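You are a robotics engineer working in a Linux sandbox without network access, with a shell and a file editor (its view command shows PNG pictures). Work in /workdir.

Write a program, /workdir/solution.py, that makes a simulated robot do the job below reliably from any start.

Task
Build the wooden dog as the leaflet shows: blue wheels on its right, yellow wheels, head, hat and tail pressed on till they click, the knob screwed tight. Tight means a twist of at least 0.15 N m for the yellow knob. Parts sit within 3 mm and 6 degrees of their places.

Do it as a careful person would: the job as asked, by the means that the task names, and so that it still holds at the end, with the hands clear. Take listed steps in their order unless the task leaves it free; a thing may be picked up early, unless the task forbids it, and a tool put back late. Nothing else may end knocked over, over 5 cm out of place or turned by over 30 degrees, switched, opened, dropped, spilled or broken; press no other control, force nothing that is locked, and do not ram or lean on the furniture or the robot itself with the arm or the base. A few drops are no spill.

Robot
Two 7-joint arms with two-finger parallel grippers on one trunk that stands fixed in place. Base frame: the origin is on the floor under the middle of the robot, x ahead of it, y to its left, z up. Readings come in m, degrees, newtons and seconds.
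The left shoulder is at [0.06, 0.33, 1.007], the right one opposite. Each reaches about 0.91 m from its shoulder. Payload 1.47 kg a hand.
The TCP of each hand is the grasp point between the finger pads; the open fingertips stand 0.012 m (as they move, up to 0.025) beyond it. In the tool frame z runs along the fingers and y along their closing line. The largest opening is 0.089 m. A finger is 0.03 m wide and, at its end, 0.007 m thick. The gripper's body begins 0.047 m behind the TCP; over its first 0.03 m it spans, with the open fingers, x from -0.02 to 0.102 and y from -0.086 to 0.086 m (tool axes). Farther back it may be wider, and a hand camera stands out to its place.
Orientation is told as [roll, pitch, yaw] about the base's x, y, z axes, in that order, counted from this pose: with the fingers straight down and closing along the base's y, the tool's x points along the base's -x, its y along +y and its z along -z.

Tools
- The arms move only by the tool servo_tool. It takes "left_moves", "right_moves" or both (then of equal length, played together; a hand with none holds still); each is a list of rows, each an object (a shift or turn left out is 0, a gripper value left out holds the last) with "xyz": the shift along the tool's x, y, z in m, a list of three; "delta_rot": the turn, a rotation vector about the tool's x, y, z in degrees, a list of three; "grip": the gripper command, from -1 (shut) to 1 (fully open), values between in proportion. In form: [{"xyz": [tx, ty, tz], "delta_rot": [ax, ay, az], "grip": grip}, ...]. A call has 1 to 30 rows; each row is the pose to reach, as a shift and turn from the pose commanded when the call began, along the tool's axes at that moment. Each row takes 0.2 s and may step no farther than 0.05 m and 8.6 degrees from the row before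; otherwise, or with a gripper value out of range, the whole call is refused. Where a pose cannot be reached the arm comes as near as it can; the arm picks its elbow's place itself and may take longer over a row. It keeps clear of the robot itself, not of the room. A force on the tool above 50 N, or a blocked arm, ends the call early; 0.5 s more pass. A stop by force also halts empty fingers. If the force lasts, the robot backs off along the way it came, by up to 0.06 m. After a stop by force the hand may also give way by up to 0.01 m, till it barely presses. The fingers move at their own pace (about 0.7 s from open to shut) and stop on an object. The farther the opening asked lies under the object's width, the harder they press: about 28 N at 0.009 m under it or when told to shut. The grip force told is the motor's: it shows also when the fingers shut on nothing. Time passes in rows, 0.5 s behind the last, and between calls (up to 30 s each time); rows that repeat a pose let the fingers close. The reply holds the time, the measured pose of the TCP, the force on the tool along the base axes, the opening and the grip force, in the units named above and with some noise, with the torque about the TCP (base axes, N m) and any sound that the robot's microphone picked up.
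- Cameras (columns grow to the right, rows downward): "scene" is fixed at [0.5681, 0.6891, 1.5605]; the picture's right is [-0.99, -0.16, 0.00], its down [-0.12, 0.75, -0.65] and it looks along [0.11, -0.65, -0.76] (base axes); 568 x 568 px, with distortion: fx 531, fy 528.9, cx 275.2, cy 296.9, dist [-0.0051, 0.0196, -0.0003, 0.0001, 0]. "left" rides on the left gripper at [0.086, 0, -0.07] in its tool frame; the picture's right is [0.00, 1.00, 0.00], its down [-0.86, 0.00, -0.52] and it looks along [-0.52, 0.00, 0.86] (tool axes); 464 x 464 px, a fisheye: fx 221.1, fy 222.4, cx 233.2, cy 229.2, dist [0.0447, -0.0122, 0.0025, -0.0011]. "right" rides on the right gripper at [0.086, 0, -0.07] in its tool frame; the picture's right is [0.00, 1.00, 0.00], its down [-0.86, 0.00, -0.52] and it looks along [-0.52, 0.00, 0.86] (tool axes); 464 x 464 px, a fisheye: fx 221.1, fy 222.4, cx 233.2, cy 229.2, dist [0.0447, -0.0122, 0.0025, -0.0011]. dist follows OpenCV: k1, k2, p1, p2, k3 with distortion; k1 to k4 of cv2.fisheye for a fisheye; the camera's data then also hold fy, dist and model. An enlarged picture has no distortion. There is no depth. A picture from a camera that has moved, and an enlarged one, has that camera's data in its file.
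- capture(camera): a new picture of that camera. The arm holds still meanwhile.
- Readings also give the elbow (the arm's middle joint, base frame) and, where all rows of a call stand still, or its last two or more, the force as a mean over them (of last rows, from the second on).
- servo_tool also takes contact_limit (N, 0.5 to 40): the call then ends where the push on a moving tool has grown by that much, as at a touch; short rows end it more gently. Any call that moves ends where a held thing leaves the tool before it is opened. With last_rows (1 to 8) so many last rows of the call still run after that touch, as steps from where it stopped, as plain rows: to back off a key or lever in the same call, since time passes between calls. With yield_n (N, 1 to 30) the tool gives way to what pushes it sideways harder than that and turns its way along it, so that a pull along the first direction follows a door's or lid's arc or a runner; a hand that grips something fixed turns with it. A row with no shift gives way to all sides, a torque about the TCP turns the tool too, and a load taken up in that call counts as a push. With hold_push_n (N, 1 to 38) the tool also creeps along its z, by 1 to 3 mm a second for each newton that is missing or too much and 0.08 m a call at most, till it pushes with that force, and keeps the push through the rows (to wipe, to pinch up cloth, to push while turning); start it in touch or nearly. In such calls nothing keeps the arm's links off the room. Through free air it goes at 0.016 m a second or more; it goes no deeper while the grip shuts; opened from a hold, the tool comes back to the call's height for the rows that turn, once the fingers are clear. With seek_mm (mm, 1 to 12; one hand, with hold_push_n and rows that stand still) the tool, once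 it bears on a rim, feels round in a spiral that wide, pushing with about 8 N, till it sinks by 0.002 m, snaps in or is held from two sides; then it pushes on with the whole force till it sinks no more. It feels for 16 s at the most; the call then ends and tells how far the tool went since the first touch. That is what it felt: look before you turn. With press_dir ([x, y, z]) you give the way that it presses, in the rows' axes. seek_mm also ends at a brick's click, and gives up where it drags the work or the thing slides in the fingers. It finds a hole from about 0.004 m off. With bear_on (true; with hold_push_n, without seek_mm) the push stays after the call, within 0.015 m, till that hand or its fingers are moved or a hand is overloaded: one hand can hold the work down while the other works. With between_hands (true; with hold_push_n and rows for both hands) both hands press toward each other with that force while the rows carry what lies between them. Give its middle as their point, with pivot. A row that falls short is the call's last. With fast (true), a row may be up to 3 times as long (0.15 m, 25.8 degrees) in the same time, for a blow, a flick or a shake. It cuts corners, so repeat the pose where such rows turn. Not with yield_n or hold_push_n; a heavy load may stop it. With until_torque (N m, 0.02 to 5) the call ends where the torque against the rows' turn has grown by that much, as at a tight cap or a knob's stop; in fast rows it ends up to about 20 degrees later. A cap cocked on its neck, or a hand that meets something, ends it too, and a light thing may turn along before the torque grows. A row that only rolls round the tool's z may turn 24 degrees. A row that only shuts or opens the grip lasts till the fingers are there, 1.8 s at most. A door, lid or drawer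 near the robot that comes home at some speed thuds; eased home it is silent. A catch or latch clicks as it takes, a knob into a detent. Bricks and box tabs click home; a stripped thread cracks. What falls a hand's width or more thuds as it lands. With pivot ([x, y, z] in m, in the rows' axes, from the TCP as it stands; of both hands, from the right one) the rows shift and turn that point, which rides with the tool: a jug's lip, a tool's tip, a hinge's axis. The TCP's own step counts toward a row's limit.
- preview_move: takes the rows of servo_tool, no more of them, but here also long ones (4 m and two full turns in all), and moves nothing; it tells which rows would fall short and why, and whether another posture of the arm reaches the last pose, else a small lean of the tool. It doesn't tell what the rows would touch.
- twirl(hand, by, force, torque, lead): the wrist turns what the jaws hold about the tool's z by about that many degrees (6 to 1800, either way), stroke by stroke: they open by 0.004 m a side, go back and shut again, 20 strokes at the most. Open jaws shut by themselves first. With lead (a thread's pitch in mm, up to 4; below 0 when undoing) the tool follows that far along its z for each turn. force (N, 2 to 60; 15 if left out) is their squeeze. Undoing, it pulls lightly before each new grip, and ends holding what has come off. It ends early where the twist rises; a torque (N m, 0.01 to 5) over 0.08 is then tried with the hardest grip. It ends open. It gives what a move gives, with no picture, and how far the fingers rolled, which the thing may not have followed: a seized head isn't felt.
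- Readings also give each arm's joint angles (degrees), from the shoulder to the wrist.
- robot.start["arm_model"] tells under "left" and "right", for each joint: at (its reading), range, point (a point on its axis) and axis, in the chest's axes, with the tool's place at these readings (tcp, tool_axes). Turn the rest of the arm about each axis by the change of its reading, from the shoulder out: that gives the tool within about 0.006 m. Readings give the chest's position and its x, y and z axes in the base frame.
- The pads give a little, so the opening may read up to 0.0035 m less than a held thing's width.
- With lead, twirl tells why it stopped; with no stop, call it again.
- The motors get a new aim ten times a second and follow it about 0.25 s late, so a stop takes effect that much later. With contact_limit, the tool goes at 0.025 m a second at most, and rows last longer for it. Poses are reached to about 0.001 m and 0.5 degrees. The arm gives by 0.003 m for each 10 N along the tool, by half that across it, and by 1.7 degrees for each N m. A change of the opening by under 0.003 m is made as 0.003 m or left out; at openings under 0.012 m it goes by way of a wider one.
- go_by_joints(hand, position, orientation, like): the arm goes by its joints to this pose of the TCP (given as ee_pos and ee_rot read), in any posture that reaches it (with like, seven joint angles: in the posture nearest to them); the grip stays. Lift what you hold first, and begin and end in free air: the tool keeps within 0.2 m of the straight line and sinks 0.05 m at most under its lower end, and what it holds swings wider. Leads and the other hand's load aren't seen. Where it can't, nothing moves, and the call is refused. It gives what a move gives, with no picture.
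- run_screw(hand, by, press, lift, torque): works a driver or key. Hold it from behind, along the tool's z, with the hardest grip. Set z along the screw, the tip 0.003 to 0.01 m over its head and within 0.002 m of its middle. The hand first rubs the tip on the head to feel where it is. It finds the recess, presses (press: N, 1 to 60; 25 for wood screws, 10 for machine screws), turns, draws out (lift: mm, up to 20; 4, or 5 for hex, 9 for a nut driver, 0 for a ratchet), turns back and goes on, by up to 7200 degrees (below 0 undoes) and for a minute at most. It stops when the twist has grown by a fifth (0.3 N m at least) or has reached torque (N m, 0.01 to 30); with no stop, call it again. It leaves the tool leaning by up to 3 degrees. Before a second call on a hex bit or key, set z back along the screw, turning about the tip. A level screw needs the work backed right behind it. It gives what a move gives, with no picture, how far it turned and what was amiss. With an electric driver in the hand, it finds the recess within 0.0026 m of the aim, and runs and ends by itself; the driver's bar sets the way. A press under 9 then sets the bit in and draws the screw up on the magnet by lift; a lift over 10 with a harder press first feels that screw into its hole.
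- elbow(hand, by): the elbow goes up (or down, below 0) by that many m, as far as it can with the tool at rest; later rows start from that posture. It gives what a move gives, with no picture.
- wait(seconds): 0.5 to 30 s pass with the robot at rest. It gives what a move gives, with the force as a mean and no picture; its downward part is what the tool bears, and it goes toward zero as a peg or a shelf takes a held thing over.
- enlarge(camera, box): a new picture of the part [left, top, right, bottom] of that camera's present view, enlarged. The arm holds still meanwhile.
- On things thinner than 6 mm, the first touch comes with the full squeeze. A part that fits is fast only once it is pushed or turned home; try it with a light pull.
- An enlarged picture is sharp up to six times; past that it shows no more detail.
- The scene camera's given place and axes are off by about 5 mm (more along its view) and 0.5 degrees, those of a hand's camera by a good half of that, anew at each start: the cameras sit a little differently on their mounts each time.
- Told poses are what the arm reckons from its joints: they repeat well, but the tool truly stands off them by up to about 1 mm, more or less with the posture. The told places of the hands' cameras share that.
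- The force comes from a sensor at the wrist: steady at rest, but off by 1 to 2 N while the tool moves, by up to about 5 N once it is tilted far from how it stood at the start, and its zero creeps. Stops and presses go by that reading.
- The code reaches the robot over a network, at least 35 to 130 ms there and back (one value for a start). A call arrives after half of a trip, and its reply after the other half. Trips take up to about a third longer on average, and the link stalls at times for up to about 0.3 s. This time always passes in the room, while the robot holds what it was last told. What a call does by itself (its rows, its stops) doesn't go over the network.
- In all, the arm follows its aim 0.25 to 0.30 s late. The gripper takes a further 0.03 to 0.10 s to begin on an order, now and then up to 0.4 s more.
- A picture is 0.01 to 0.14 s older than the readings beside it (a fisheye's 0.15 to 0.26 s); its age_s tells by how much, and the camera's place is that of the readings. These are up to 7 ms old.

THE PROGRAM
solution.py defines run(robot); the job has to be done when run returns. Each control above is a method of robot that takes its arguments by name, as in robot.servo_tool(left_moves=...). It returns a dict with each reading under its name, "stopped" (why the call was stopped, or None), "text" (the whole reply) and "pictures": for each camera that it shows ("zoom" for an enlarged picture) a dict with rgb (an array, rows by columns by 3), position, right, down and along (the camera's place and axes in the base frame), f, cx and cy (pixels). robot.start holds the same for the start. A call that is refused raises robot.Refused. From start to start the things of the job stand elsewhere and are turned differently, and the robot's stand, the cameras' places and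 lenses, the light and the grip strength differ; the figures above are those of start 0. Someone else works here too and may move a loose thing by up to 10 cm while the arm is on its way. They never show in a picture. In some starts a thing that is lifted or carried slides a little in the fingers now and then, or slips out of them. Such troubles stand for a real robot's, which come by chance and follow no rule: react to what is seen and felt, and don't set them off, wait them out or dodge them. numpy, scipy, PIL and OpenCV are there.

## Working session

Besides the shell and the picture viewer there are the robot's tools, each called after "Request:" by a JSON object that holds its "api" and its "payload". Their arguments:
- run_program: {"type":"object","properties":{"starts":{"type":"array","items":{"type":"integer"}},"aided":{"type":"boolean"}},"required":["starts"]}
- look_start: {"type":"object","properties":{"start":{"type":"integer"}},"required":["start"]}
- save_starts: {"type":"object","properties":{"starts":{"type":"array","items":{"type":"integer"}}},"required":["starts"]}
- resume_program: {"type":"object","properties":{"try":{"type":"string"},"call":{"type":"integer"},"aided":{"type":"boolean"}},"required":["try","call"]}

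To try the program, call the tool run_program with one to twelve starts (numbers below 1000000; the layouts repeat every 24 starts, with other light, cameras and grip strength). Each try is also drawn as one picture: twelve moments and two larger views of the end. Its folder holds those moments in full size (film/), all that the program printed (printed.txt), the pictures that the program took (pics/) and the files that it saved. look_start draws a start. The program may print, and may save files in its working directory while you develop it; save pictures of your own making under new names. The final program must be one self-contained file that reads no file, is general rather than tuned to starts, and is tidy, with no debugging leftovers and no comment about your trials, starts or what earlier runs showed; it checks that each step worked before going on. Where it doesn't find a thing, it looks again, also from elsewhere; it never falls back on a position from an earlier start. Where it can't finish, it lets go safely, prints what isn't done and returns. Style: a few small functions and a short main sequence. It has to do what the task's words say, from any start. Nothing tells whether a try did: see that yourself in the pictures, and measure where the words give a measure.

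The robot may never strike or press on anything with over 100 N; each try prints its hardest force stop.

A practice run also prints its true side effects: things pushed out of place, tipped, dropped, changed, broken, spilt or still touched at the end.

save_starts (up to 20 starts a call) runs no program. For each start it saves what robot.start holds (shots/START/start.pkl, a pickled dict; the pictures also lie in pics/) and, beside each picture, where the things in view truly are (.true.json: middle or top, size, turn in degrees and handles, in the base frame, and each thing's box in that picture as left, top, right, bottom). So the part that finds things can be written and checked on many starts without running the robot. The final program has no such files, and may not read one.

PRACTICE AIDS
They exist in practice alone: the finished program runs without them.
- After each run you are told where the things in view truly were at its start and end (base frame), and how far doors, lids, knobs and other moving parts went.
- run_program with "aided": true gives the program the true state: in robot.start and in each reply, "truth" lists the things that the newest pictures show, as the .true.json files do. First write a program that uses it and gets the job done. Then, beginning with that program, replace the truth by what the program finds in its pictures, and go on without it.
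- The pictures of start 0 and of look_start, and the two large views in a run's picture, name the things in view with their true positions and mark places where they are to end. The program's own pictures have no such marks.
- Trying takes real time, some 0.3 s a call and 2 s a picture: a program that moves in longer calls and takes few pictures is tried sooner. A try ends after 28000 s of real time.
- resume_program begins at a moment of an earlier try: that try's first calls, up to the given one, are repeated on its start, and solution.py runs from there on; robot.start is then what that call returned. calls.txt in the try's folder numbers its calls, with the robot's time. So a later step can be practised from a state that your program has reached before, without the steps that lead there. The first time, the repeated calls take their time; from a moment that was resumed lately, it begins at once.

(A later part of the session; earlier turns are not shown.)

```bash
cd /workdir && cat src/g_shop.py
```

```text
# ---------------------------------------------------------------- handling things

MARGINS, FOUND = (1, 3, 6, 11), 0.35


class Workshop:
    """The arms, what they know of the bench, and the handling of one thing at a time."""

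    def __init__(self, robot):
        self.arms, self.bench, self.dog, self.surveys = [Arm(robot, "left"), Arm(robot, "right")], None, Thing("body"), 0
        self.loose = [Thing(kind) for kind in ("head", "saddle", "blue wheel", "blue wheel", "yellow wheel", "yellow wheel",
                                               "drum", "ears", "collar", "knob", "hat", "tail")]

    def prepare(self):
        """Calibrates the hands' cameras and takes a first look."""
        for arm in self.arms:
            for x, y, lean in ((660, 300, 45), (640, 480, 45), (600, 220, 35)):
                arm.jump(shift(x, y * arm.sign, 900) @ turn(Z, 180) @ turn(Y, lean) @ DOWN)
                if arm.calibrate():
                    break
            arm.jump(self.outlook(arm))
        self.survey()

    def outlook(self, arm, y=430, x=530):
        return shift(x, y * arm.sign, 1000) @ turn(Z, 180) @ turn(Y, 14) @ DOWN

    def park(self, arm):
        if arm.miss(self.outlook(arm)) > 15:
            self.fly(arm, self.outlook(arm))

    def survey(self):
        """Finds the trays and all things from four outlooks, which change from one survey to the next."""
        x, y = ((530, 0), (490, 50), (570, -40))[self.surveys % 3]
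        self.surveys, pictures = self.surveys + 1, []
        for arm in self.arms:
            self.park(arm)
        for arm in self.arms:
            for outlook in (self.outlook(arm, 140 + y, x), self.outlook(arm, 430 + y, x)):
                arm.go(outlook, within=5)
                pictures.append(arm.picture([100, 24, 366, 290]))
        self.bench = Bench(find_trays(pictures))
        for beyond, enough in ((10, FOUND), (190, FOUND + 0.25)):
            for thing in [thing for thing in [self.dog] + self.loose if thing not in self.bench.things]:
                pose, score = search(pictures, self.bench, thing, partial(self.bench.among_parts, beyond=beyond))
                if score > enough:
                    thing.pose = pose
                    self.bench.things.append(thing)
                    for picture in pictures:
                        picture.erase(thing)

    def parts(self, kind):
        parts = [thing for thing in self.loose if thing.kind == kind and thing in self.bench.things]
        if not parts or self.dog not in self.bench.things:
            raise Failed(f"the {kind if not parts else 'body'} is not to be seen")
        return parts

    def fly(self, arm, pose):
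        """Takes the hand up, over everything, and to the pose or above it."""
        points, way = hand_points(arm.opening, arm.opening), arm.way(pose)
        if arm.held:
            own = arm.held.points(HERE)
            points = np.r_[points, carry(inv(arm.hold), box_points(own.min(0), own.max(0)))]
        top = max([TRAY_RIM] + [thing.points()[:, 2].max() for thing in self.loose if thing is not arm.held])
        heights = np.maximum(self.bench.widened([15], [arm.held]), top)
        level = (way[:, 2, 3] + lifts(heights, way, points)[:, 0]).max() + 12
        way[:, 2, 3] = np.maximum(way[:, 2, 3], level)
        if arm.follow(way):
            raise Failed(f"the {arm.side} arm was stopped: {arm.reading['stopped']}")
        if arm.miss(way[-1]) > 12:
            arm.follow([shift(z=max(level + 70 - arm.pose[2, 3], 0)) @ arm.pose])
            arm.jump(shift(z=max(level + 70 - way[-1][2, 3], 0)) @ way[-1])

    def reach(self, arm, pose, alone=True):
        """Brings the tool to a pose from above, feeling its way down. The other arm keeps out of the way, unless it has work there."""
        if alone:
            self.park(self.arms[arm is self.arms[0]])
        self.fly(arm, pose)
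        arm.go(shift(z=arm.pose[2, 3] - pose[2, 3]) @ pose, within=1.5)
        if arm.pose[2, 3] > pose[2, 3] + 1 and arm.follow([pose], 5, contact_limit=6):
            raise Failed(f"the {arm.side} hand met something on its way down")

    def others(self, thing):
        """The hands and the things near a thing, which may hide it."""
        near = [other for other in self.arms + self.bench.things if other is not thing and norm(other.pose[:3, 3] - thing.middle()) < 280]
        return [placed for other in near for placed in other.placed()]

    def easiest(self, poses):
        """The arm that takes one of the poses most easily, and that pose's index."""
        costs = np.array([arm.strain(poses) + [0.002 * arm.miss(pose) for pose in poses] for arm in self.arms])
        for a, i in zip(*np.unravel_index(np.argsort(costs, axis=None), costs.shape)):
            if np.isfinite(costs[a, i]) and self.arms[a].posture(poses[i]) is not None:
                return self.arms[a], i
        raise Failed("the place is out of reach")

    def views(self, thing):
        """Brings a hand's camera over a thing, and then over it from another side. Yields the arm each time."""
        above = shift(*thing.middle()[:2], max(thing.points()[:, 2].max(), 755) + 55)
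        views = np.array([above @ turn(Z, yaw) @ turn(Y, lean) @ DOWN @ shift(-25) for yaw in range(0, 360, 30) for lean in (0, 25, 45)])
        for _ in range(2):
            arm, i = self.easiest(views)
            self.reach(arm, views[i])
            yield arm
            views = views[views[:, :3, 0] @ views[i, :3, 0] < 0.3]

    def inspect(self, thing):
        """Finds a thing anew from close by."""
        def likely(place):
            return norm(place - thing.middle()) < (140 if thing is self.dog else 55)

        for arm in self.views(thing):
            picture = arm.look(np.concatenate([thing.points() + (x, y, 0) for x in (-15, 15) for y in (-15, 15)]))
            pose, score = search([picture], self.bench, thing, likely, self.others(thing))
            if score > FOUND + 0.1:
                thing.pose = pose
                return
        raise Failed(f"the {thing.kind} is not where it was")

    def shows(self, arm, thing, *spreads, axes=HERE):
        """Fits a thing to a new picture, with ever wider spreads till it fits well. Tells whether it did."""
        picture, best = arm.look(thing.points()), (0, None)
        for spread in spreads:
            pose, share = picture.fit(thing.solids, thing.pose, spread, self.others(thing), axes)
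            best = (share, pose) if share > best[0] + 0.12 else best
            if best[0] > 0.65:
                break
        if best[0] > 0.42:
            thing.pose = best[1]
        return best[0] > 0.42

    def locate(self, arm, thing):
        if not self.shows(arm, thing, RESTING):
            raise Failed(f"the {thing.kind} is not where it should be")

    def measure_hold(self, arm):
        """Sees how the held thing sits in the fingers; if it has slid, then most likely downwards."""
        closing, axes = arm.pose[:3, 1], np.eye(4)
        level = np.cross(closing, Z) / norm(np.cross(closing, Z))
        axes[:3, :3] = np.c_[level, closing, np.cross(level, closing)]
        if not self.shows(arm, arm.held, HELD, np.multiply(HELD, (4, 1, 4.5, 2, 8, 2)), axes=axes):
            raise Failed(f"the {arm.held.kind} has shifted in the fingers")
        arm.hold = inv(arm.held.pose) @ arm.pose

    def plan(self, thing, stages, costs=0, pinch=None):
        """The best arm, grip, width and course for taking a thing through the stages, or None."""
        grips, widths, total = transfers(self.arms, self.bench.widened(MARGINS, [thing]), pinch or thing.pinch(), stages)
        total = total + np.reshape(costs, (-1, 1))
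        for i in np.argsort(total, axis=None)[:150]:
            a, k, g = np.unravel_index(i, total.shape)
            course = [stage if stage.ndim == 2 else stage[k] for stage in stages]
            if np.isfinite(total[a, k, g]) and all(self.arms[a].posture(pose @ grips[g]) is not None for pose in course):
                return self.arms[a], grips[g], widths[g], course

    def pick(self, thing, arm, grip, width, course):
        arm.grip(width + SLACK)
        self.reach(arm, course[0] @ grip)
        arm.grip(0)
        if not -4.5 < arm.opening - width < 3:
            raise Failed(f"the grip on the {thing.kind} missed")
        arm.held, arm.hold = thing, inv(thing.pose) @ course[0] @ grip
        return arm, course[-1]

    def fetch(self, thing, goals):
        """Picks a thing up so that it can go to one of the goals. Gives the arm and that goal."""
        for _ in range(5):
            self.inspect(thing)
            righted = goals[0][2, :3] @ thing.pose[2, :3] > 0.9
            if plan := righted and self.plan(thing, [thing.pose, goals]):
                return self.pick(thing, *plan)
            if plan := self.halfway(thing, goals[0]):
                self.set_down(*self.pick(thing, *plan))
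            else:
                self.make_room(thing)
        raise Failed(f"the {thing.kind} cannot be brought to its place")

    def make_room(self, thing):
        """Moves the nearest part away from a thing that the fingers cannot get at."""
        gaps = {other: norm(other.middle() - thing.middle()) for other in self.loose if other is not thing and other in self.bench.things}
        for other in sorted((other for other in gaps if gaps[other] < 130), key=gaps.get):
            self.inspect(other)
            if plan := self.halfway(other, other.pose):
                return self.set_down(*self.pick(other, *plan))
        raise Failed(f"there is no way to take the {thing.kind}")

    def ease(self, thing, pinch, stages, arms=None):
        """For each course through the stages, the least cost of taking a thing along it."""
        return transfers(arms or self.arms, self.bench.widened(MARGINS, [thing]), pinch, stages)[2].min((0, 2), initial=12)

    def halfway(self, thing, goal):
        """A plan to set a thing down in the open, as near the right way up as may be, where it is easier to take on; or None.

        Where it is turned over on the way, a finger's corner may come down first."""
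        half = (100, 55) if thing is self.dog else (np.ptp(thing.points(HERE), axis=0).max() / 2 + 12,) * 2
        frames, costs = self.bench.sites(half, (self.bench.middle[0] - 70, (goal[1, 3] + thing.pose[1, 3]) / 2), [thing])
        centre, raised = shift(*-thing.solids[0].points.mean(0)), shift(z=7)
        for rest in sorted(sum(RESTS[thing.kind], []), key=lambda rest: -rest[2, :3] @ goal[2, :3]):
            gain = (rest - thing.pose)[2, :3] @ goal[2, :3]
            if gain < -0.05:
                break
            poses, righted = (np.array([self.bench.settle(thing, frame @ way @ centre) for frame in frames]) for way in (rest, HERE))
            onward = goal if rest[2, :3] @ goal[2, :3] > 0.9 else raised @ righted
            total = costs + self.ease(thing, thing.pinch(rest), [poses, onward])
            if gain > 0.5:
                poses, total = np.r_[poses, raised @ poses], np.r_[total, total + 0.5]
            if plan := self.plan(thing, [thing.pose, poses], total):
                return plan

    def set_down(self, arm, goal):
        self.reach(arm, shift(z=25) @ goal @ arm.hold)
        self.measure_hold(arm)
        arm.go(shift(z=22) @ goal @ arm.hold, within=1)
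        if not arm.descend(17, 4, 4):
            arm.go(shift(z=5) @ goal @ arm.hold)
            arm.descend(13, 1)
        if arm.held.pose[2, 3] > goal[2, 3] + 3:
            raise Failed(f"the {arm.held.kind} met something on its way down")
        arm.held.pose = self.bench.settle(arm.held, arm.held.pose)
        self.release(arm, arm.held)

    def release(self, arm, thing):
        """Opens the fingers and takes them straight up till they are clear of the thing."""
        arm.held = None
        arm.grip(arm.opening + SLACK)
        arm.go(shift(z=max(thing.points()[:, 2].max() + 40 - arm.pose[2, 3], 30)) @ arm.pose, pace=15, within=8)

    def sink(self, arm, goal, entry, short):
        """Lowers the held thing's hole over its peg, feeling round where it bears. Tells whether it came within short of the goal."""
        def height():
            return arm.held.pose[2, 3] - goal[2, 3]

        arm.go(shift(z=height()) @ goal @ arm.hold, within=1)
        arm.descend(height() - entry - 3, 3)
        arm.go(shift(z=max(entry + 3, height())) @ goal @ arm.hold, within=0.35)
        arm.descend(height() + 1.5, newtons=5)
        for newtons in (10, 14):
            if height() > short:
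                arm.push(newtons, 3, seek_mm=3)
                arm.descend(height() + 1.5)
        return height() < short

    def tidy_up(self):
        """After a mishap: sets down what a hand still holds, and frees both hands."""
        for arm in self.arms:
            arm.shunned.append(arm.pose)
            if arm.held and arm.opening > 3:
                arm.follow([shift(z=70) @ arm.pose], 10)
                try:
                    self.set_down(arm, self.resting_place(arm))
                except Failed:
                    arm.descend(arm.held.points()[:, 2].min() - TABLE, 3)
            arm.held = None
            arm.grip(min(arm.opening + SLACK, OPEN))
            arm.follow([shift(z=max(900 - arm.pose[2, 3], 0)) @ arm.pose], 15)

    def resting_place(self, arm):
        """A free place, near by, for the held thing as it hangs in the hand."""
        thing = arm.held
        frames, _ = self.bench.sites((np.ptp(thing.points(HERE), axis=0).max() / 2 + 10,) * 2, thing.middle()[:2], [thing])
        poses = np.array([self.bench.settle(thing, shift(*frame[:3, 3] - thing.middle()) @ thing.pose) for frame in frames] + [thing.pose])
        clear = lifts(self.bench.widened([4], [thing]), poses @ arm.hold, hand_points(arm.opening, arm.opening + SLACK))[:, 0] < 0
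        for pose in poses[:-1][(clear & np.isfinite(arm.strain(poses @ arm.hold)))[:-1]]:
            return pose
        raise Failed(f"there is no room for the {thing.kind}")
```

```bash
cd /workdir && cat src/h_build.py
```

```text
# ---------------------------------------------------------------- building the dog

def rolling(dog, pose, start, end):
    """The body's poses as it rolls over a long bottom edge from one lean to another, each with the pose for the grip.

    The hand follows the first 55 degrees from upright; over the rest the post turns between the pads."""
    own, post, side, way = dog.points(HERE), shift(-8, 0, 79), np.sign(start + end), []
    edge = shift(0, side * (own[:, 1].min() + 2), own[:, 2].min() + 2)
    for share in np.linspace(0, 1, 19):
        lean = start + share * (end - start)
        now = pose @ edge @ turn(X, -start) @ shift(y=0 if end else -40 * side * share) @ turn(X, lean) @ inv(edge)
        now = shift(z=dog.points(pose)[:, 2].min() - dog.points(now)[:, 2].min()) @ now
        way.append((now, now @ post @ turn(X, np.clip(lean, -55, 55) - lean) @ inv(post)))
    return np.array(way)


def rolling_plan(shop, dog, poses, start, end, costs=0):
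    """A plan to roll the body over from one of these poses, or None."""
    way = rolling(dog, turn(X, start), start, end)[[0, 7, 11, 18], 1]
    return shop.plan(dog, [poses @ turn(X, -start) @ pose for pose in way], costs, "post")


def roll(shop, start, end):
    """Rolls the body over on the bench by its post, in short stages, giving way where it presses."""
    dog = shop.dog
    shop.inspect(dog)
    plan, way, lift = rolling_plan(shop, dog, dog.pose[None], start, end), rolling(dog, dog.pose, start, end), 0.5
    if not plan:
        raise Failed("there is no room to roll the body over")
    arm, _ = shop.pick(dog, *plan)
    arm.held = None
    for stage in np.split(way[1:, 1], 6):
        if arm.follow(shift(z=lift) @ stage @ plan[1], 10, contact_limit=15):
            lift += 1.5
        log("      joints", arm["joint angles"], apart(shift(z=lift) @ stage[-1] @ plan[1], arm.pose))
    dog.pose = way[-1, 0]
    shop.release(arm, dog)
    shop.inspect(dog)
    if dog.pose[2, :3] @ way[-1, 0, 2, :3] < 0.98:
        raise Failed("the body did not roll over")


def rolling_site(shop, dog, poses, start, end, costs):
    plan = rolling_plan(shop, dog, poses, start, end, costs)
    if not plan:
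        raise Failed("there is no room to roll the body over")
    return plan[3][0] @ inv(rolling(dog, turn(X, start), start, end)[0, 1]) @ turn(X, start)


def upright_strain(arm, frames, tops):
    """For each frame, the strain of reaching straight down onto the hardest of some points in it."""
    tools = np.array([[shift(*top) @ turn(Z, yaw) @ DOWN @ shift(z=-25) for yaw in (0, 90, 180, 270)] for top in tops])
    return arm.strain(frames[:, None, None] @ tools).min(2).max(1)


def stand_up(shop):
    dog, lean = shop.dog, 90 * np.sign(shop.dog.pose[2, 1])
    if dog.pose[2, 2] > 0.7:
        return
    if not rolling_plan(shop, dog, dog.pose[None], lean, 0):
        frames, costs = shop.bench.sites((92, 48), dog.middle()[:2], [dog])
        poses = np.array([shop.bench.settle(dog, frame @ turn(X, lean) @ shift(z=-19)) for frame in frames])
        shop.set_down(*shop.fetch(dog, rolling_site(shop, dog, poses, lean, 0, costs)[None]))
    roll(shop, lean, 0)


def lay_down(shop):
    """Lays the body on its right side."""
    dog, (standing, lying) = shop.dog, rolling(shop.dog, shift(y=24), 0, 90)[[0, -1], 0]
    stand_up(shop)
    frames, costs = shop.bench.sites((91, 50), shop.bench.middle + (-60, 150), [dog])
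    costs += shop.ease(dog, "lying body", [frames @ lying], shop.arms[:1])
    costs += shop.ease(dog, "body", [dog.pose, frames @ standing]).clip(0, 4) / 2
    shop.set_down(*shop.fetch(dog, rolling_site(shop, dog, frames @ standing, 0, 90, costs)[None]))
    roll(shop, 0, 90)


def wheel_site(shop, wheels):
    """A pose for the body to lie in on its blue wheels, with room to press on the yellow ones and to stand it up afterwards."""
    dog, wheeled, lying = shop.dog, Thing("body"), LYING @ shift(0, 38, -19)
    for kind, seats in WHEEL_SEATS.items():
        for seat in seats:
            wheeled.add(kind, seat)
    frames, costs = shop.bench.sites((92, 48), shop.bench.middle + (-60, 500), wheels)
    costs += shop.ease(dog, "lying body", [frames @ lying], shop.arms[:1])
    costs += 2 * upright_strain(shop.arms[0], frames, [(-60, 7, 100), (60, 7, 100)]).clip(0, 5)
    return rolling_site(shop, wheeled, frames @ lying, 90, 0, costs)


def stand_wheels(shop, wheels, site):
    """Stands the blue wheels up in their places for that site, the freer place first. Gives the front and the rear one."""
    def gaps(seat):
        return [norm((wheel.pose - site @ seat)[:2, 3]) for wheel in wheels]

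    seats = WHEEL_SEATS["blue wheel"]
    first = np.argmax([min(gaps(seat)) for seat in seats])
    wheels = wheels if np.argmax(gaps(seats[1 - first])) == first else wheels[::-1]
    for i in (first, 1 - first):
        shop.set_down(*shop.fetch(wheels[i], wheels[i].alike(site @ seats[i])))
    return wheels


def over_axles(wheels):
    """The pose of the body that lies on two standing blue wheels."""
    front, rear = (wheel.pose[:3, 3] for wheel in wheels)
    if abs(norm(front - rear) - 120) > 2.5:
        raise Failed("the blue wheels have shifted")
    return shift(*(front + rear) / 2) @ turn(Z, np.degrees(np.arctan2(*(front - rear)[1::-1]))) @ LYING @ shift(0, 38, -12)


def join(shop, part, seat):
    shop.dog.add(part.kind, seat)
    shop.loose.remove(part)
    shop.bench.things.remove(part)


def mount_blue_wheels(shop):
    """Stands the blue wheels up as far apart as the body's holes, and lowers the body onto their axles, right side down."""
    dog, wheels = shop.dog, shop.parts("blue wheel")
    wheels = stand_wheels(shop, wheels, wheel_site(shop, wheels))
    if dog.pose[2, 1] < 0.7:
        lay_down(shop)
    arm, goal = shop.fetch(dog, over_axles(wheels)[None])
    for _ in range(2):
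        asides = np.array([shift(z=70) @ goal @ shift(z=z) @ arm.hold for z in (95, -110)])
        shop.reach(arm, asides[arm.strain(asides).argmin()])
        for wheel in wheels:
            shop.locate(arm, wheel)
        shop.reach(arm, shift(z=70) @ over_axles(wheels) @ arm.hold)
        shop.measure_hold(arm)
        if shop.sink(arm, over_axles(wheels), 60, 3):
            shop.release(arm, dog)
            for wheel, seat in zip(wheels, WHEEL_SEATS["blue wheel"]):
                join(shop, wheel, seat)
            return
    raise Failed("the body does not go onto the axles")


def lower_onto_peg(shop, arm, seat, entry, short):
    for _ in range(3):
        shop.reach(arm, shift(z=entry + 12) @ shop.dog.pose @ seat @ arm.hold)
        shop.locate(arm, shop.dog)
        shop.measure_hold(arm)
        if shop.sink(arm, shop.dog.pose @ seat, entry, short):
            return
    raise Failed(f"the {arm.held.kind} does not go on")


def sits_on_peg(shop, arm, part, seat, short):
    """Looks whether the part has stayed on its peg."""
    if not shop.shows(arm, shop.dog, RESTING):
        return False
    part.pose = shop.dog.pose @ seat @ shift(z=max(short - 3.5, 0))
    seen = shop.shows(arm, part, (0.7, 0.7, 2, 1, 1, 3))
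    off = apart(shop.dog.pose @ seat, part.pose)
    log("    SEATED", part.kind, seen, off)
    return seen and norm(off[:2]) < 2.5 and off[2] < short + 1 and norm(off[3:]) < 6


def put_on(shop, kind, seat, entry, short):
    """Sets a part on its peg, to within short of its seat."""
    dog, part = shop.dog, min(shop.parts(kind), key=lambda part: shop.ease(part, part.pinch(), [part.pose])[0])
    arm, goal = shop.fetch(part, part.alike(dog.pose @ seat))
    seat = inv(dog.pose) @ goal
    for each in shop.arms:
        each.clicked = False
    lower_onto_peg(shop, arm, seat, entry, short)
    shop.release(arm, part)
    if not any(sits_on_peg(shop, arm, part, seat, short) for arm in chain([arm], shop.views(part))):
        raise Failed(f"the {kind} has not stayed on")
    join(shop, part, seat)


def press_home(shop, kind, seat, newtons):
    """Presses on a part's top with the shut fingertips, ever harder, till it clicks."""
    if any(arm.clicked for arm in shop.arms):
        return
    top = shop.dog.pose @ seat @ shift(z=Thing(kind).points()[:, 2].max())
    poses = np.array([shift(*top[:3, 3]) @ turn(Z, yaw) @ DOWN @ shift(z=-finger_reach(0) - 12) for yaw in range(0, 360, 15)])
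    arm, i = shop.easiest(poses)
    arm.grip(0)
    shop.reach(arm, poses[i])
    arm.descend(15)
    for force in range(8, newtons + 1, 4):
        if not arm.clicked:
            arm.push(force, 4)
    arm.go(shift(z=30) @ arm.pose, within=8)
    shop.shows(arm, shop.dog, RESTING)
    if not arm.clicked:
        raise Failed(f"the {kind} has not clicked")


def bracings(shop, poses):
    """The tool's poses that hold the dog at each pose by an end, leaning away from the other arm, and their costs for each arm."""
    leans, rolls, extras = np.array([(68, 0, 0), (60, 0, 1), (45, 180, 0.5), (38, 180, 1.5)] * 2).T
    tools = poses[:, None] @ np.array([turn(Z, end) @ shift(80, 0, 42) @ turn(Y, lean) @ turn(Z, roll) @ DOWN @ shift(z=4.5 - finger_reach(48))
                                       for end, lean, roll in zip(np.repeat((0, 180), 4), leans, rolls)])
    clear = lifts(shop.bench.widened([8], [shop.dog]), tools.reshape(-1, 4, 4), hand_points(48, 48 + SLACK)).reshape(-1, 8) < -4
    leftward = -tools[..., 1, 2] / norm(tools[..., :2, 2], axis=-1)
    return tools, np.array([np.where(clear & (arm.sign * leftward > 0.45), arm.strain(tools) + extras + 1 - arm.sign * leftward, np.inf)
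                            for arm in shop.arms])


def bracing_plan(shop):
    """The arm that holds the dog and its pose, and the arm that turns the knob; or None."""
    tools, costs = bracings(shop, shop.dog.pose[None])
    costs = costs[:, 0] + [upright_strain(arm, shop.dog.pose[None], [(-8, 0, 90)]) for arm in shop.arms[::-1]]
    for a, i in zip(*np.unravel_index(np.argsort(costs, axis=None), costs.shape)):
        if np.isfinite(costs[a, i]) and shop.arms[a].posture(tools[0, i]) is not None:
            return shop.arms[a], tools[0, i], shop.arms[1 - a]


def over_knob(arm, knob):
    """The tool's pose for the start of a stroke, such that the camera swings round on the arm's own side."""
    bearing = np.degrees(np.arctan2(*(knob[:3, 3] - arm.shoulder)[1::-1])) + STROKE / 2 + 78 * arm.sign
    return shift(*knob[:3, 3]) @ turn(Z, bearing + 180) @ DOWN @ shift(z=-finger_reach(27.5) - 8)


def twirl_tight(arm, start):
    """Turns the knob stroke by stroke. Tells whether the twist has reached TIGHT."""
    for _ in range(3200 // STROKE):
        arm.go(start, within=1)
        stop = arm.note(arm.robot.twirl(hand=arm.side, by=STROKE, lead=1.25, torque=TIGHT))
        if stop:
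            return "rose to the torque" in stop
    return False


def screw_tight(shop, seat):
    """One hand holds the dog by an end while the other screws the knob down."""
    dog = shop.dog
    shop.inspect(dog)
    if not bracing_plan(shop):
        move_to_middle(shop)
        raise Failed("there was no room to hold the dog")
    holder, pose, turner = bracing_plan(shop)
    holder.grip(48 + SLACK)
    shop.reach(holder, pose)
    holder.grip(0)
    if abs(holder.opening - 47) > 3:
        raise Failed("the grip on the body missed")
    turner.grip(27.5 + SLACK)
    shop.reach(turner, shift(z=35) @ over_knob(turner, dog.pose @ seat), alone=False)
    shop.locate(turner, dog)
    shop.reach(turner, over_knob(turner, dog.pose @ seat), alone=False)
    tight = twirl_tight(turner, over_knob(turner, dog.pose @ seat))
    for arm in (turner, holder):
        shop.release(arm, dog)
    if not (tight and sits_on_peg(shop, turner, Thing("knob"), seat, 3.5)):
        raise Failed("the knob is not tight")


def move_to_middle(shop):
    """Stands the dog on its wheels where both arms can work on it."""
    dog, standing = shop.dog, shift(z=12)
    stand_up(shop)
    frames, costs = shop.bench.sites((100, 48), shop.bench.middle + (-90, 0), [dog])
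    strains = np.array([upright_strain(arm, frames, [(-74, 0, 125), (66, 0, 160)]) for arm in shop.arms])
    costs += 2 * strains.min(0).clip(0, 5) + strains[0].clip(0, 1.5) + 2 * strains[1].clip(0, 1.5)
    turning = [upright_strain(arm, frames, [(-8, 0, 100)]) for arm in shop.arms[::-1]]
    costs += (bracings(shop, frames @ standing)[1].min(2) + turning).min(0).clip(0, 12)
    for part in shop.loose:
        offsets = np.abs(np.array([carry(inv(frame), part.middle())[:2] for frame in frames])) - (80, 0)
        costs = costs + np.clip(130 - norm(offsets.clip(0), axis=1), 0, None) / 50
    shop.set_down(*shop.fetch(dog, (frames[costs.argmin()] @ standing)[None]))


def steps_for(kind, seat, entry):
    """Putting a part on, and making it fast where it takes that."""
    steps = [(f"putting the {kind} on", partial(put_on, kind=kind, seat=seat, entry=entry, short=SHORT.get(kind, 3.5)))]
    if kind in PRESSES:
        steps.append((f"pressing the {kind} home", partial(press_home, kind=kind, seat=seat, newtons=PRESSES[kind])))
    if kind == "knob":
        steps.append(("screwing the knob tight", partial(screw_tight, seat=seat)))
    return steps


STROKE, TIGHT = 135, 0.25
PRESSES, SHORT = {"yellow wheel": 36, "head": 32, "hat": 32, "tail": 24}, {"yellow wheel": 6, "head": 5.5, "hat": 5.5, "tail": 5.5, "knob": 9.2}
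STEPS = [("finding the parts", Workshop.prepare), ("mounting the blue wheels", mount_blue_wheels)]
STEPS += [step for seat in WHEEL_SEATS["yellow wheel"] for step in steps_for("yellow wheel", seat, 10)]
STEPS += [("standing the dog up", move_to_middle)]
STEPS += [step for kind, (seat, entry) in SEATS.items() for step in steps_for(kind, seat, entry)]


def attempt(shop, step):
    """Does a step; after a mishap it tidies up, looks at everything anew and tries again."""
    for arm in shop.arms:
        arm.shunned.clear()
    for tries in range(4):
        try:
            if tries and shop.bench:
                shop.survey()
            step(shop)
            return True
        except Failed as failure:
            print("Mishap:", failure)
            shop.tidy_up()
    return False


def run(robot):
    shop = Workshop(robot)
    for done, (_, step) in enumerate(STEPS):
        if not attempt(shop, step):
            print("Not done:", ", ".join(name for name, _ in STEPS[done:]))
            break
    for arm in shop.arms:
        with suppress(Failed):
            shop.park(arm)
```

```bash
cd /workdir && cat src/a_geo.py src/b_parts.py src/c_vision.py
```

```text
"""Builds the wooden dog of the leaflet. Lengths are in mm, angles in degrees, poses are 4 x 4 matrices."""
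from contextlib import suppress
from functools import cache, partial
from itertools import chain

import cv2
import numpy as np
from scipy.optimize import least_squares
from scipy.spatial import ConvexHull
from scipy.spatial.transform import Rotation

X, Y, Z = np.eye(3)
HERE, DOWN = np.eye(4), np.diag([-1.0, 1.0, -1.0, 1.0])
inv, norm = np.linalg.inv, np.linalg.norm


class Failed(Exception):
    """A step did not work."""


# ---------------------------------------------------------------- geometry

def shift(x=0.0, y=0.0, z=0.0):
    pose = np.eye(4)
    pose[:3, 3] = x, y, z
    return pose


def turn(axis, degrees=1.0):
    pose = np.eye(4)
    pose[:3, :3] = cv2.Rodrigues(np.radians(np.multiply(axis, degrees)))[0]
    return pose


def nudge(six):
    return shift(*six[:3]) @ turn(six[3:])


def apart(a, b):
    """The shift and the turn that lead from pose a to pose b, in a's axes."""
    step = inv(a) @ b
    return np.r_[step[:3, 3], Rotation.from_matrix(step[:3, :3]).as_rotvec(degrees=True)]


def carry(pose, points):
    return points @ pose[:3, :3].T + pose[:3, 3]


class Solid:
    """A convex piece of one paint."""

    def __init__(self, paint, points, at=HERE):
        self.paint, self.points = paint, carry(at, np.array(points, float))
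        self.planes = np.unique(ConvexHull(self.points).equations.round(5), axis=0)

    def depth(self, eye, rays):
        slope = rays @ self.planes[:, :3].T + 1e-12
        reach = -(self.planes[:, :3] @ eye + self.planes[:, 3]) / slope
        near, far = np.where(slope < 0, reach, 0).max(1), np.where(slope > 0, reach, np.inf).min(1)
        return np.where(near < far, near, np.inf)


def lathe(paint, profile, at=HERE):
    around = np.radians(np.arange(0, 360, 10))
    return Solid(paint, [(r * np.cos(a), r * np.sin(a), z) for r, z in profile for a in around], at)


def puck(paint, radius, low, high, chamfer=0.0, at=HERE):
    return lathe(paint, [(radius - chamfer, low), (radius, low + chamfer), (radius, high - chamfer), (radius - chamfer, high)], at)


def spot(paint, radius, at):
    return puck(paint, radius, -0.1, 0.1, at=at)


def ball(paint, radius, at):
    return lathe(paint, [(radius * np.sin(a), radius * np.cos(a)) for a in np.radians(np.arange(10, 180, 20))], at)


def block(paint, low, high, rounding=0.0):
    corners = np.array([(x, y, z) for x in (-1, 1) for y in (-1, 1) for z in (-1, 1)])
    bulge = np.array([(x, y, z) for x in (0, 1, 2) for y in (0, 1, 2) for z in (0, 1, 2) if 2 in (x, y, z)])
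    bulge = rounding * (bulge / norm(bulge, axis=1)[:, None] - 1)
    middle, half = np.add(high, low) / 2, np.abs(np.subtract(high, low)) / 2
    return Solid(paint, (middle + corners[:, None] * (half + bulge)).reshape(-1, 3))


# ---------------------------------------------------------------- the parts
# Each part's frame has its origin under its middle, x towards the dog's nose and z up.

def ear(side):
    outline = (10.3, 0), (15, 5), (15, 11), (11.7, 34)
    return Solid("brown", [(end * x, side * y, z) for end in (-1, 1) for y in (24.4, 29.2) for x, z in outline])


SHAPES = {
    "body": [block("red", (-90, -24, 0), (90, 24, 50), 5), puck("wood", 10, 50, 60, at=shift(66)),
             block("wood", (61, -5, 60), (71, 5, 71.5)), puck("wood", 4, 50, 92, at=shift(-8)),
             puck("wood", 4, 50, 61, at=shift(-74)),
             *(spot("hole", 4.4, shift(x, y, 12) @ turn(X, 90)) for x in (-60, 60) for y in (-24, 24))],
    "blue wheel": [puck("blue", 24, 0, 14, 2.5), puck("wood", 4, 14, 64), puck("wood", 3, 63, 74, 1)],
    "yellow wheel": [puck("yellow", 24, 0, 14, 2.5), spot("white", 8, shift(z=14))],
    "saddle": [block("green", (-25, -29, 16), (25, 29, 21), 1.5), block("green", (-25, -29, 0), (25, -24.6, 20), 1.5),
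               block("green", (-25, 24.6, 0), (25, 29, 20), 1.5), spot("hole", 4.4, shift(z=21))],
    "drum": [puck("white", 19.85, 0, 26), puck("blue", 19.9, 1.2, 3.9), puck("blue", 19.9, 22.1, 24.8),
             spot("white", 19, shift(z=25.9)), spot("hole", 4.4, shift(z=26.1))],
    "knob": [lathe("yellow", [(12.3, 0), (13.7, 1.4), (13.7, 15.5), (11.5, 19), (7, 22), (1, 23)])],
    "collar": [puck("gold", 19, 0, 10, 1.8), spot("hole", 10.1, shift(z=10))],
    "head": [block("red", (-24, -23, 0), (24, 23, 42), 7), block("white", (16, -15, 2.5), (44, 15, 23), 7),
             puck("wood", 3.2, 42, 57), ball("hole", 5, shift(42.5, 0, 17)),
             ball("hole", 4.7, shift(22, -10.7, 29.5)), ball("hole", 4.7, shift(22, 10.7, 29.5))],
    "ears": [block("brown", (-11.7, -29.2, 30), (11.7, 29.2, 35), 1), ear(1), ear(-1), spot("hole", 4, shift(z=35))],
    "hat": [lathe("blue", [(10.2, 0), (11.8, 1.6), (11.8, 17.2), (10.7, 18.3)]), ball("yellow", 3.85, shift(z=21.4))],
    "tail": [lathe("red", [(10, 0), (10, 15.4), (5.1, 35)]), ball("white", 7.6, shift(z=40.6))],
}

# The ways in which a part can lie: the usual ones, and those after a fall.
LYING, FLIPPED, TIPPED = turn(X, 90), turn(X, 180), turn(Y, 90)
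RESTS = {
    "body": ([HERE, LYING], [inv(LYING)]),
    "blue wheel": ([HERE], [turn(Y, 109)]),
    "yellow wheel": ([HERE], [FLIPPED, TIPPED]),
    "saddle": ([HERE], [FLIPPED, LYING, TIPPED]),
    "drum": ([HERE], [TIPPED]),
    "knob": ([HERE], [TIPPED]),
    "collar": ([HERE], [TIPPED]),
    "head": ([HERE, LYING, inv(LYING)], [inv(TIPPED)]),
    "ears": ([HERE], [FLIPPED, LYING, turn(Y, 98)]),
    "hat": ([HERE], [TIPPED]),
    "tail": ([HERE, turn(Y, 96)], []),
}
CORNERED = "body", "saddle", "head", "ears"

# Where a part may be pinched: a frame whose z points to the hand, the width there, turns about that z, and a cost.
ALL_ROUND, ACROSS, LENGTHWISE = range(0, 360, 15), (0, 180), (90, 270)
PINCHES = {
    "body": [(shift(-8, 0, 75), 8, ALL_ROUND, 0)],
    "post": [(shift(-8, 0, 77), 8, LENGTHWISE, 0)],
    "lying body": [(shift(x, 6, 25) @ inv(LYING), 50, ACROSS, cost) for x, cost in ((16, 0), (-32, 1.5))],
    "blue wheel": [(shift(z=44), 8, ALL_ROUND, 0)],
    "yellow wheel": [(shift(z=7), 48, ALL_ROUND, 0)],
    "saddle": [(shift(z=14), 58, ACROSS, 0), (shift(z=18), 50, LENGTHWISE, 1)],
    "drum": [(shift(z=15), 40, ALL_ROUND, 0)],
    "knob": [(shift(z=11), 27.5, ALL_ROUND, 0)],
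    "collar": [(shift(z=6), 38, ALL_ROUND, 0)],
    "head": [(shift(z=24), 46, ACROSS, 0), (shift(11.5, 0, 17), 71, LENGTHWISE, 0.5)],
    "ears": [(shift(z=24), 58.4, ACROSS, 0), (shift(z=32), 23.4, LENGTHWISE, 1)],
    "hat": [(shift(z=11), 23.6, ALL_ROUND, 0)],
    "tail": [(shift(z=11), 20, ALL_ROUND, 0)],
    "lying tail": [(shift(z=11), 20, ACROSS, 0), (shift(z=24) @ turn(Y, -90), 48, LENGTHWISE, 0),
                   (shift(z=24) @ turn(Y, -96), 48.5, (75, 90, 105, 255, 270, 285), 0.5),
                   (shift(z=22) @ turn(Y, -96), 48, (60, 120, 240, 300), 2), (shift(z=20) @ turn(Y, -96), 43.5, (45, 135, 225, 315), 3)],
}

# Where a part belongs in the body's frame, and how far above that its hole meets the peg.
WHEEL_SEATS = {kind: [shift(x, y, 12) @ turn(X, -90) for x in (60, -60)] for kind, y in (("blue wheel", -38), ("yellow wheel", 26))}
SEATS = {"saddle": (shift(-8, 0, 34), 42), "drum": (shift(-8, 0, 55), 37), "knob": (shift(-8, 0, 81), 11),
         "collar": (shift(66, 0, 50), 21.5), "head": (shift(66, 0, 60), 11.5), "ears": (shift(66, 0, 72), 30),
         "hat": (shift(66, 0, 107), 10), "tail": (shift(-74, 0, 50), 11)}


class Thing:
    def __init__(self, kind, pose=HERE):
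        self.kind, self.pose, self.solids, self.paints = kind, pose, list(SHAPES[kind]), {SHAPES[kind][0].paint}

    def add(self, kind, seat):
        self.solids += [Solid(solid.paint, solid.points, seat) for solid in SHAPES[kind]]
        self.paints.add(SHAPES[kind][0].paint)

    def placed(self):
        return [(solid, self.pose) for solid in self.solids]

    def points(self, pose=None):
        return carry(self.pose if pose is None else pose, np.concatenate([solid.points for solid in self.solids]))

    def middle(self):
        return carry(self.pose, self.solids[0].points.mean(0))

    def pinch(self, pose=None):
        lying = (self.pose if pose is None else pose)[2, 2] < 0.7 and "lying " + self.kind in PINCHES
        return "lying " * int(lying) + self.kind

    def alike(self, pose):
        """The pose and those that differ only by the part's symmetry."""
        step = 15 if self.kind not in CORNERED else 180 if self.kind in ("saddle", "ears") else 360
        return np.array([pose @ turn(Z, yaw) for yaw in range(0, 360, step)])


# ---------------------------------------------------------------- seeing

# Log red/green, log blue/green and brightness of each paint, matt and with a sheen, against those of the wood around it.
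PAINTS = dict(red=[(0.92, 0.08, 0.0)], blue=[(-0.8, 0.8, 0.1)], yellow=[(0.05, -0.82, 0.02)], green=[(-0.95, -0.36, 0.0)],
              gold=[(0.12, -0.72, 0.03), (0.15, -0.5, 0.07)], brown=[(0.33, -0.13, -0.1), (0.29, -0.01, -0.08)],
              white=[(-0.12, 0.27, 0.15), (-0.15, 0.29, 0.05)], black=[(-0.12, 0.33, -0.33)])


def likeness(tint, full):
    share = np.clip(tint @ full / (full @ full), 0.85, 1.6)
    return np.clip(1.1 - norm(tint - share[..., None] * full, axis=2) / norm(full) / 0.7, 0, 1)


def sample(image, at):
    return cv2.remap(image, at.astype(np.float32), None, cv2.INTER_LINEAR, borderMode=cv2.BORDER_REPLICATE)


class Picture:
    """An enlarged picture with its camera's pose. 'Placed' solids are pairs of a solid and its pose."""

    def __init__(self, data, pose):
        self.rgb, self.pose = data["rgb"].astype(np.float32), pose
        self.focal, self.centre = data["f"], np.array([data["cx"], data["cy"]])
        logs = np.log(cv2.GaussianBlur(self.rgb, (0, 0), 0.8) + 4)
        tint = np.dstack([logs[..., 0] - logs[..., 1], logs[..., 2] - logs[..., 1], 0.3 * logs.max(2)])
        wood = np.hypot(tint[..., 0] - 0.14, tint[..., 1] + 0.42) < 0.22
        tint -= np.median(tint[wood] if wood.any() else tint[0], axis=0)
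        self.paints = {name: np.max([likeness(tint, np.float32(full)) for full in shades], 0) for name, shades in PAINTS.items()}
        self.paints["blue"] = np.maximum(self.paints["blue"] - 0.3 * self.paints["white"], 0)

    def pixels(self, points):
        seen = carry(inv(self.pose), points)
        return self.centre + self.focal * seen[:, :2] / np.maximum(seen[:, 2:], 1)

    def rays(self, pixels):
        return np.c_[(pixels - self.centre) / self.focal, np.ones(len(pixels))] @ self.pose[:3, :3].T

    def foremost(self, pixels, placed):
        """Which of the placed solids shows at each pixel; one past the last where none does."""
        rays, depths = self.rays(pixels), np.full((len(placed) + 1, len(pixels)), np.inf)
        depths[-1] = 1e6
        for depth, (solid, pose) in zip(depths, placed):
            outline = self.pixels(carry(pose, solid.points))
            near = ((pixels >= outline.min(0)) & (pixels <= outline.max(0))).all(1)
            depth[near] = solid.depth(carry(inv(pose), self.pose[:3, 3]), rays[near] @ inv(pose)[:3, :3].T)
        return depths.argmin(0)

    def outline(self, solid, pose):
        """Points of a solid along its outline, and the outline's outward normals in the picture."""
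        flat = self.pixels(carry(pose, solid.points))
        first = cv2.convexHull(flat.astype(np.float32), returnPoints=False)[:, 0]
        second = np.roll(first, -1)
        sides = flat[second] - flat[first]
        lengths = norm(sides, axis=1) + 1e-9
        along = np.arange(2, min(lengths.sum(), 3000), 4)
        k = np.searchsorted(lengths.cumsum(), along)
        share = ((along - lengths.cumsum()[k]) / lengths[k] + 1)[:, None]
        points = solid.points[first[k]] * (1 - share) + solid.points[second[k]] * share
        return points, sides[k][:, ::-1] * (1, -1) / lengths[k, None]

    def borders(self, solids, pose, others):
        """The outline points that should show as a change of paint, with the paints inside and outside."""
        placed = [(solid, pose) for solid in solids] + others
        paints = np.array([solid.paint for solid, _ in placed] + ["wood"])
        outlines = [self.outline(solid, pose) for solid in solids]
        points, normals = (np.concatenate(column) for column in zip(*outlines))
        owner = np.repeat(np.arange(len(solids)), [len(outline[0]) for outline in outlines])
        pixels = self.pixels(carry(pose, points))
        front = self.foremost(np.concatenate([pixels + d * normals for d in (-3, -0.3, 0.3, 3)]), placed).reshape(4, -1)
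        inner, outer = paints[front[1]], paints[front[2]]
        keep = (front[1] == owner) & (inner != outer) & (paints[front[0]] == inner) & (paints[front[3]] == outer)
        keep &= (np.isin(inner, list(PAINTS)) | np.isin(outer, list(PAINTS))) & (outer != "hand") & (inner != "hand")
        keep &= ((pixels > 5) & (pixels < np.array(self.rgb.shape[1::-1]) - 6)).all(1)
        return [column[keep] for column in (points, pixels, normals, inner, outer)]

    def edges(self, pixels, normals, inner, outer, reach):
        """Where the paint does change, within reach pixels along the normals, and how plainly. In shade, any sharp edge counts a little."""
        steps = np.arange(-reach - 4, reach + 5)
        lines = pixels[:, None] + steps[:, None] * normals[:, None]
        inside = sum(sample(self.paints[name], lines) * ((inner == name) * 1.0 - (outer == name))[:, None] for name in PAINTS)
        drop = cv2.filter2D(inside, -1, np.array([[1, 1, 1, 1, 0, -1, -1, -1, -1]]) / 4)[:, 4:-4]
        found = pixels + ((drop * (1 - 0.3 * (steps[4:-4] / reach) ** 2)).argmax(1) - reach)[:, None] * normals
        fine = np.linspace(-3, 3, 13)
        for _ in range(2):
            change = (np.diff(sample(self.rgb, found[:, None] + fine[:, None] * normals[:, None]), axis=1) ** 2).sum(2) + 1e-6
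            found = found + (change @ (fine[1:] - 0.25) / change.sum(1))[:, None] * normals
        sides = np.log(sample(self.rgb, found[:, None] + np.array([-3.5, -2.5, 2.5, 3.5])[:, None] * normals[:, None]) + 12)
        contrast = np.abs(sides[:, :2].mean(1) - sides[:, 2:].mean(1)).max(1) * (reach < 6)
        return found, np.maximum(np.clip(2 * drop.max(1) - 0.3, 0, 1), np.clip(2 * contrast - 0.25, 0, 0.35))

    def fit(self, solids, pose, spread, others=(), axes=HERE, reaches=(5, 12, 28)):
        """Moves solids onto their edges, by about spread along and round the axes. Gives the pose and the share that fits.

        Their size may give a little too, so that a small error in it is not taken for a change of distance."""
        frame, spread = axes.copy(), np.r_[spread, 35 / np.ptp(np.concatenate([solid.points for solid in solids]), axis=0).max()]
        frame[:3, 3] = carry(pose, solids[0].points.mean(0))
        within = inv(frame) @ pose

        def moved(change):
            return frame @ nudge(change[:6]) @ np.diag([1 + change[6] / 100] * 3 + [1]) @ within

        def errors(change, points, found, normals):
            return ((self.pixels(carry(moved(change), points)) - found) * normals).sum(1)

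        def misfit(change, edges, weight, scale):
            error = errors(change, *edges) / scale
            return np.r_[change / spread, 0.6 * np.sign(error) * np.sqrt(weight * np.log1p(error ** 2))]

        def attempt(widest):
            change = np.zeros(7)
            for reach in (widest, widest // 2 + 1, widest // 4 + 2, 3):
                points, pixels, normals, inner, outer = self.borders(solids, moved(change), list(others))
                if len(points) < 10:
                    return np.zeros(7), 0.0
                found, weight = self.edges(pixels, normals, inner, outer, reach)
                edges = points, found, normals
                change = least_squares(misfit, change, x_scale=np.minimum(spread, 1), max_nfev=8,
                                       args=(edges, weight, max(reach / 4, 0.8))).x
            return change, np.mean(np.minimum(2 * weight, 1) * (np.abs(errors(change, *edges)) < 1.6))

        change, share = max(map(attempt, reaches), key=lambda result: result[1] - 0.012 * norm(result[0] / spread) ** 2)
        return frame @ nudge(change[:6]) @ within, share

    def ground(self, pixel, height):
        ray = self.rays(np.array([pixel]))[0]
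        return self.pose[:3, 3] + ray * (height - self.pose[2, 3]) / ray[2]

    def blobs(self, paints):
        """The middle, the size and the area of each patch of these paints, in pixels."""
        painted, blobs = np.max([self.paints[paint] for paint in paints], 0), []
        for level in (0.45, 0.75):
            mask = cv2.morphologyEx(np.uint8(painted > level), cv2.MORPH_CLOSE, np.ones((5, 5)))
            found = [(box[:2] + box[2:4] / 2, box[2:4], box[4]) for box in cv2.connectedComponentsWithStats(mask)[2][1:] if box[4] > 25]
            blobs += [blob for blob in found if all(norm(blob[0] - other[0]) > 15 for other in blobs)]
        return blobs

    def sketch(self, solids, pose):
        """The solids' paints as they would show, each with a mask, and the pixel of the masks' corner."""
        clouds = sorted(((carry(pose, s.points), s.paint) for s in solids), key=lambda c: -norm(c[0].mean(0) - self.pose[:3, 3]))
        flats, paints = [self.pixels(points) for points, _ in clouds], [paint for _, paint in clouds]
        low, high = np.concatenate(flats).min(0).astype(int) - 8, np.concatenate(flats).max(0).astype(int) + 9
        drawn = np.zeros(np.minimum(high - low, 900)[::-1], np.uint8)
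        for flat, paint in zip(flats, paints):
            cv2.fillConvexPoly(drawn, cv2.convexHull(np.int32(8 * (flat - low))), paints.index(paint) + 1, shift=3)
        return {paint: np.float32(drawn == paints.index(paint) + 1) for paint in set(paints) - {"wood"}}, drawn, low

    def match(self, solids, pose, play):
        """Slides the solids by up to play pixels till they cover their paints best. Gives the likeness and the pose."""
        masks, drawn, corner = self.sketch(solids, pose)
        around = cv2.dilate(np.float32(drawn > 0), np.ones((11, 11))) - 0.7 * masks.pop("hole", 0)
        cover, size = 0, np.add(drawn.shape[::-1], 2 * play)
        for paint, mask in masks.items():
            window = cv2.warpAffine(self.paints[paint], np.float32(np.c_[np.eye(2), play - corner]), size)
            cover += cv2.matchTemplate(window, mask - around * (1 - mask), cv2.TM_CCORR)
        _, best, _, at = cv2.minMaxLoc(cover / (sum(mask.sum() for mask in masks.values()) + 1))
        middle = carry(pose, solids[0].points.mean(0))
        return best, shift(*self.ground(self.pixels(middle[None])[0] + at - play, middle[2]) - middle) @ pose

    def erase(self, thing):
        _, drawn, corner = self.sketch(thing.solids, thing.pose)
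        hidden = cv2.warpAffine(cv2.dilate(drawn, np.ones((5, 5))), np.float32(np.c_[np.eye(2), corner]), self.rgb.shape[1::-1])
        for paint in self.paints.values():
            paint[hidden > 0] = 0

    def shows(self, points):
        pixels = self.pixels(points)
        return ((pixels > 0) & (pixels < np.array(self.rgb.shape[1::-1]) - 1)).all(1)
```

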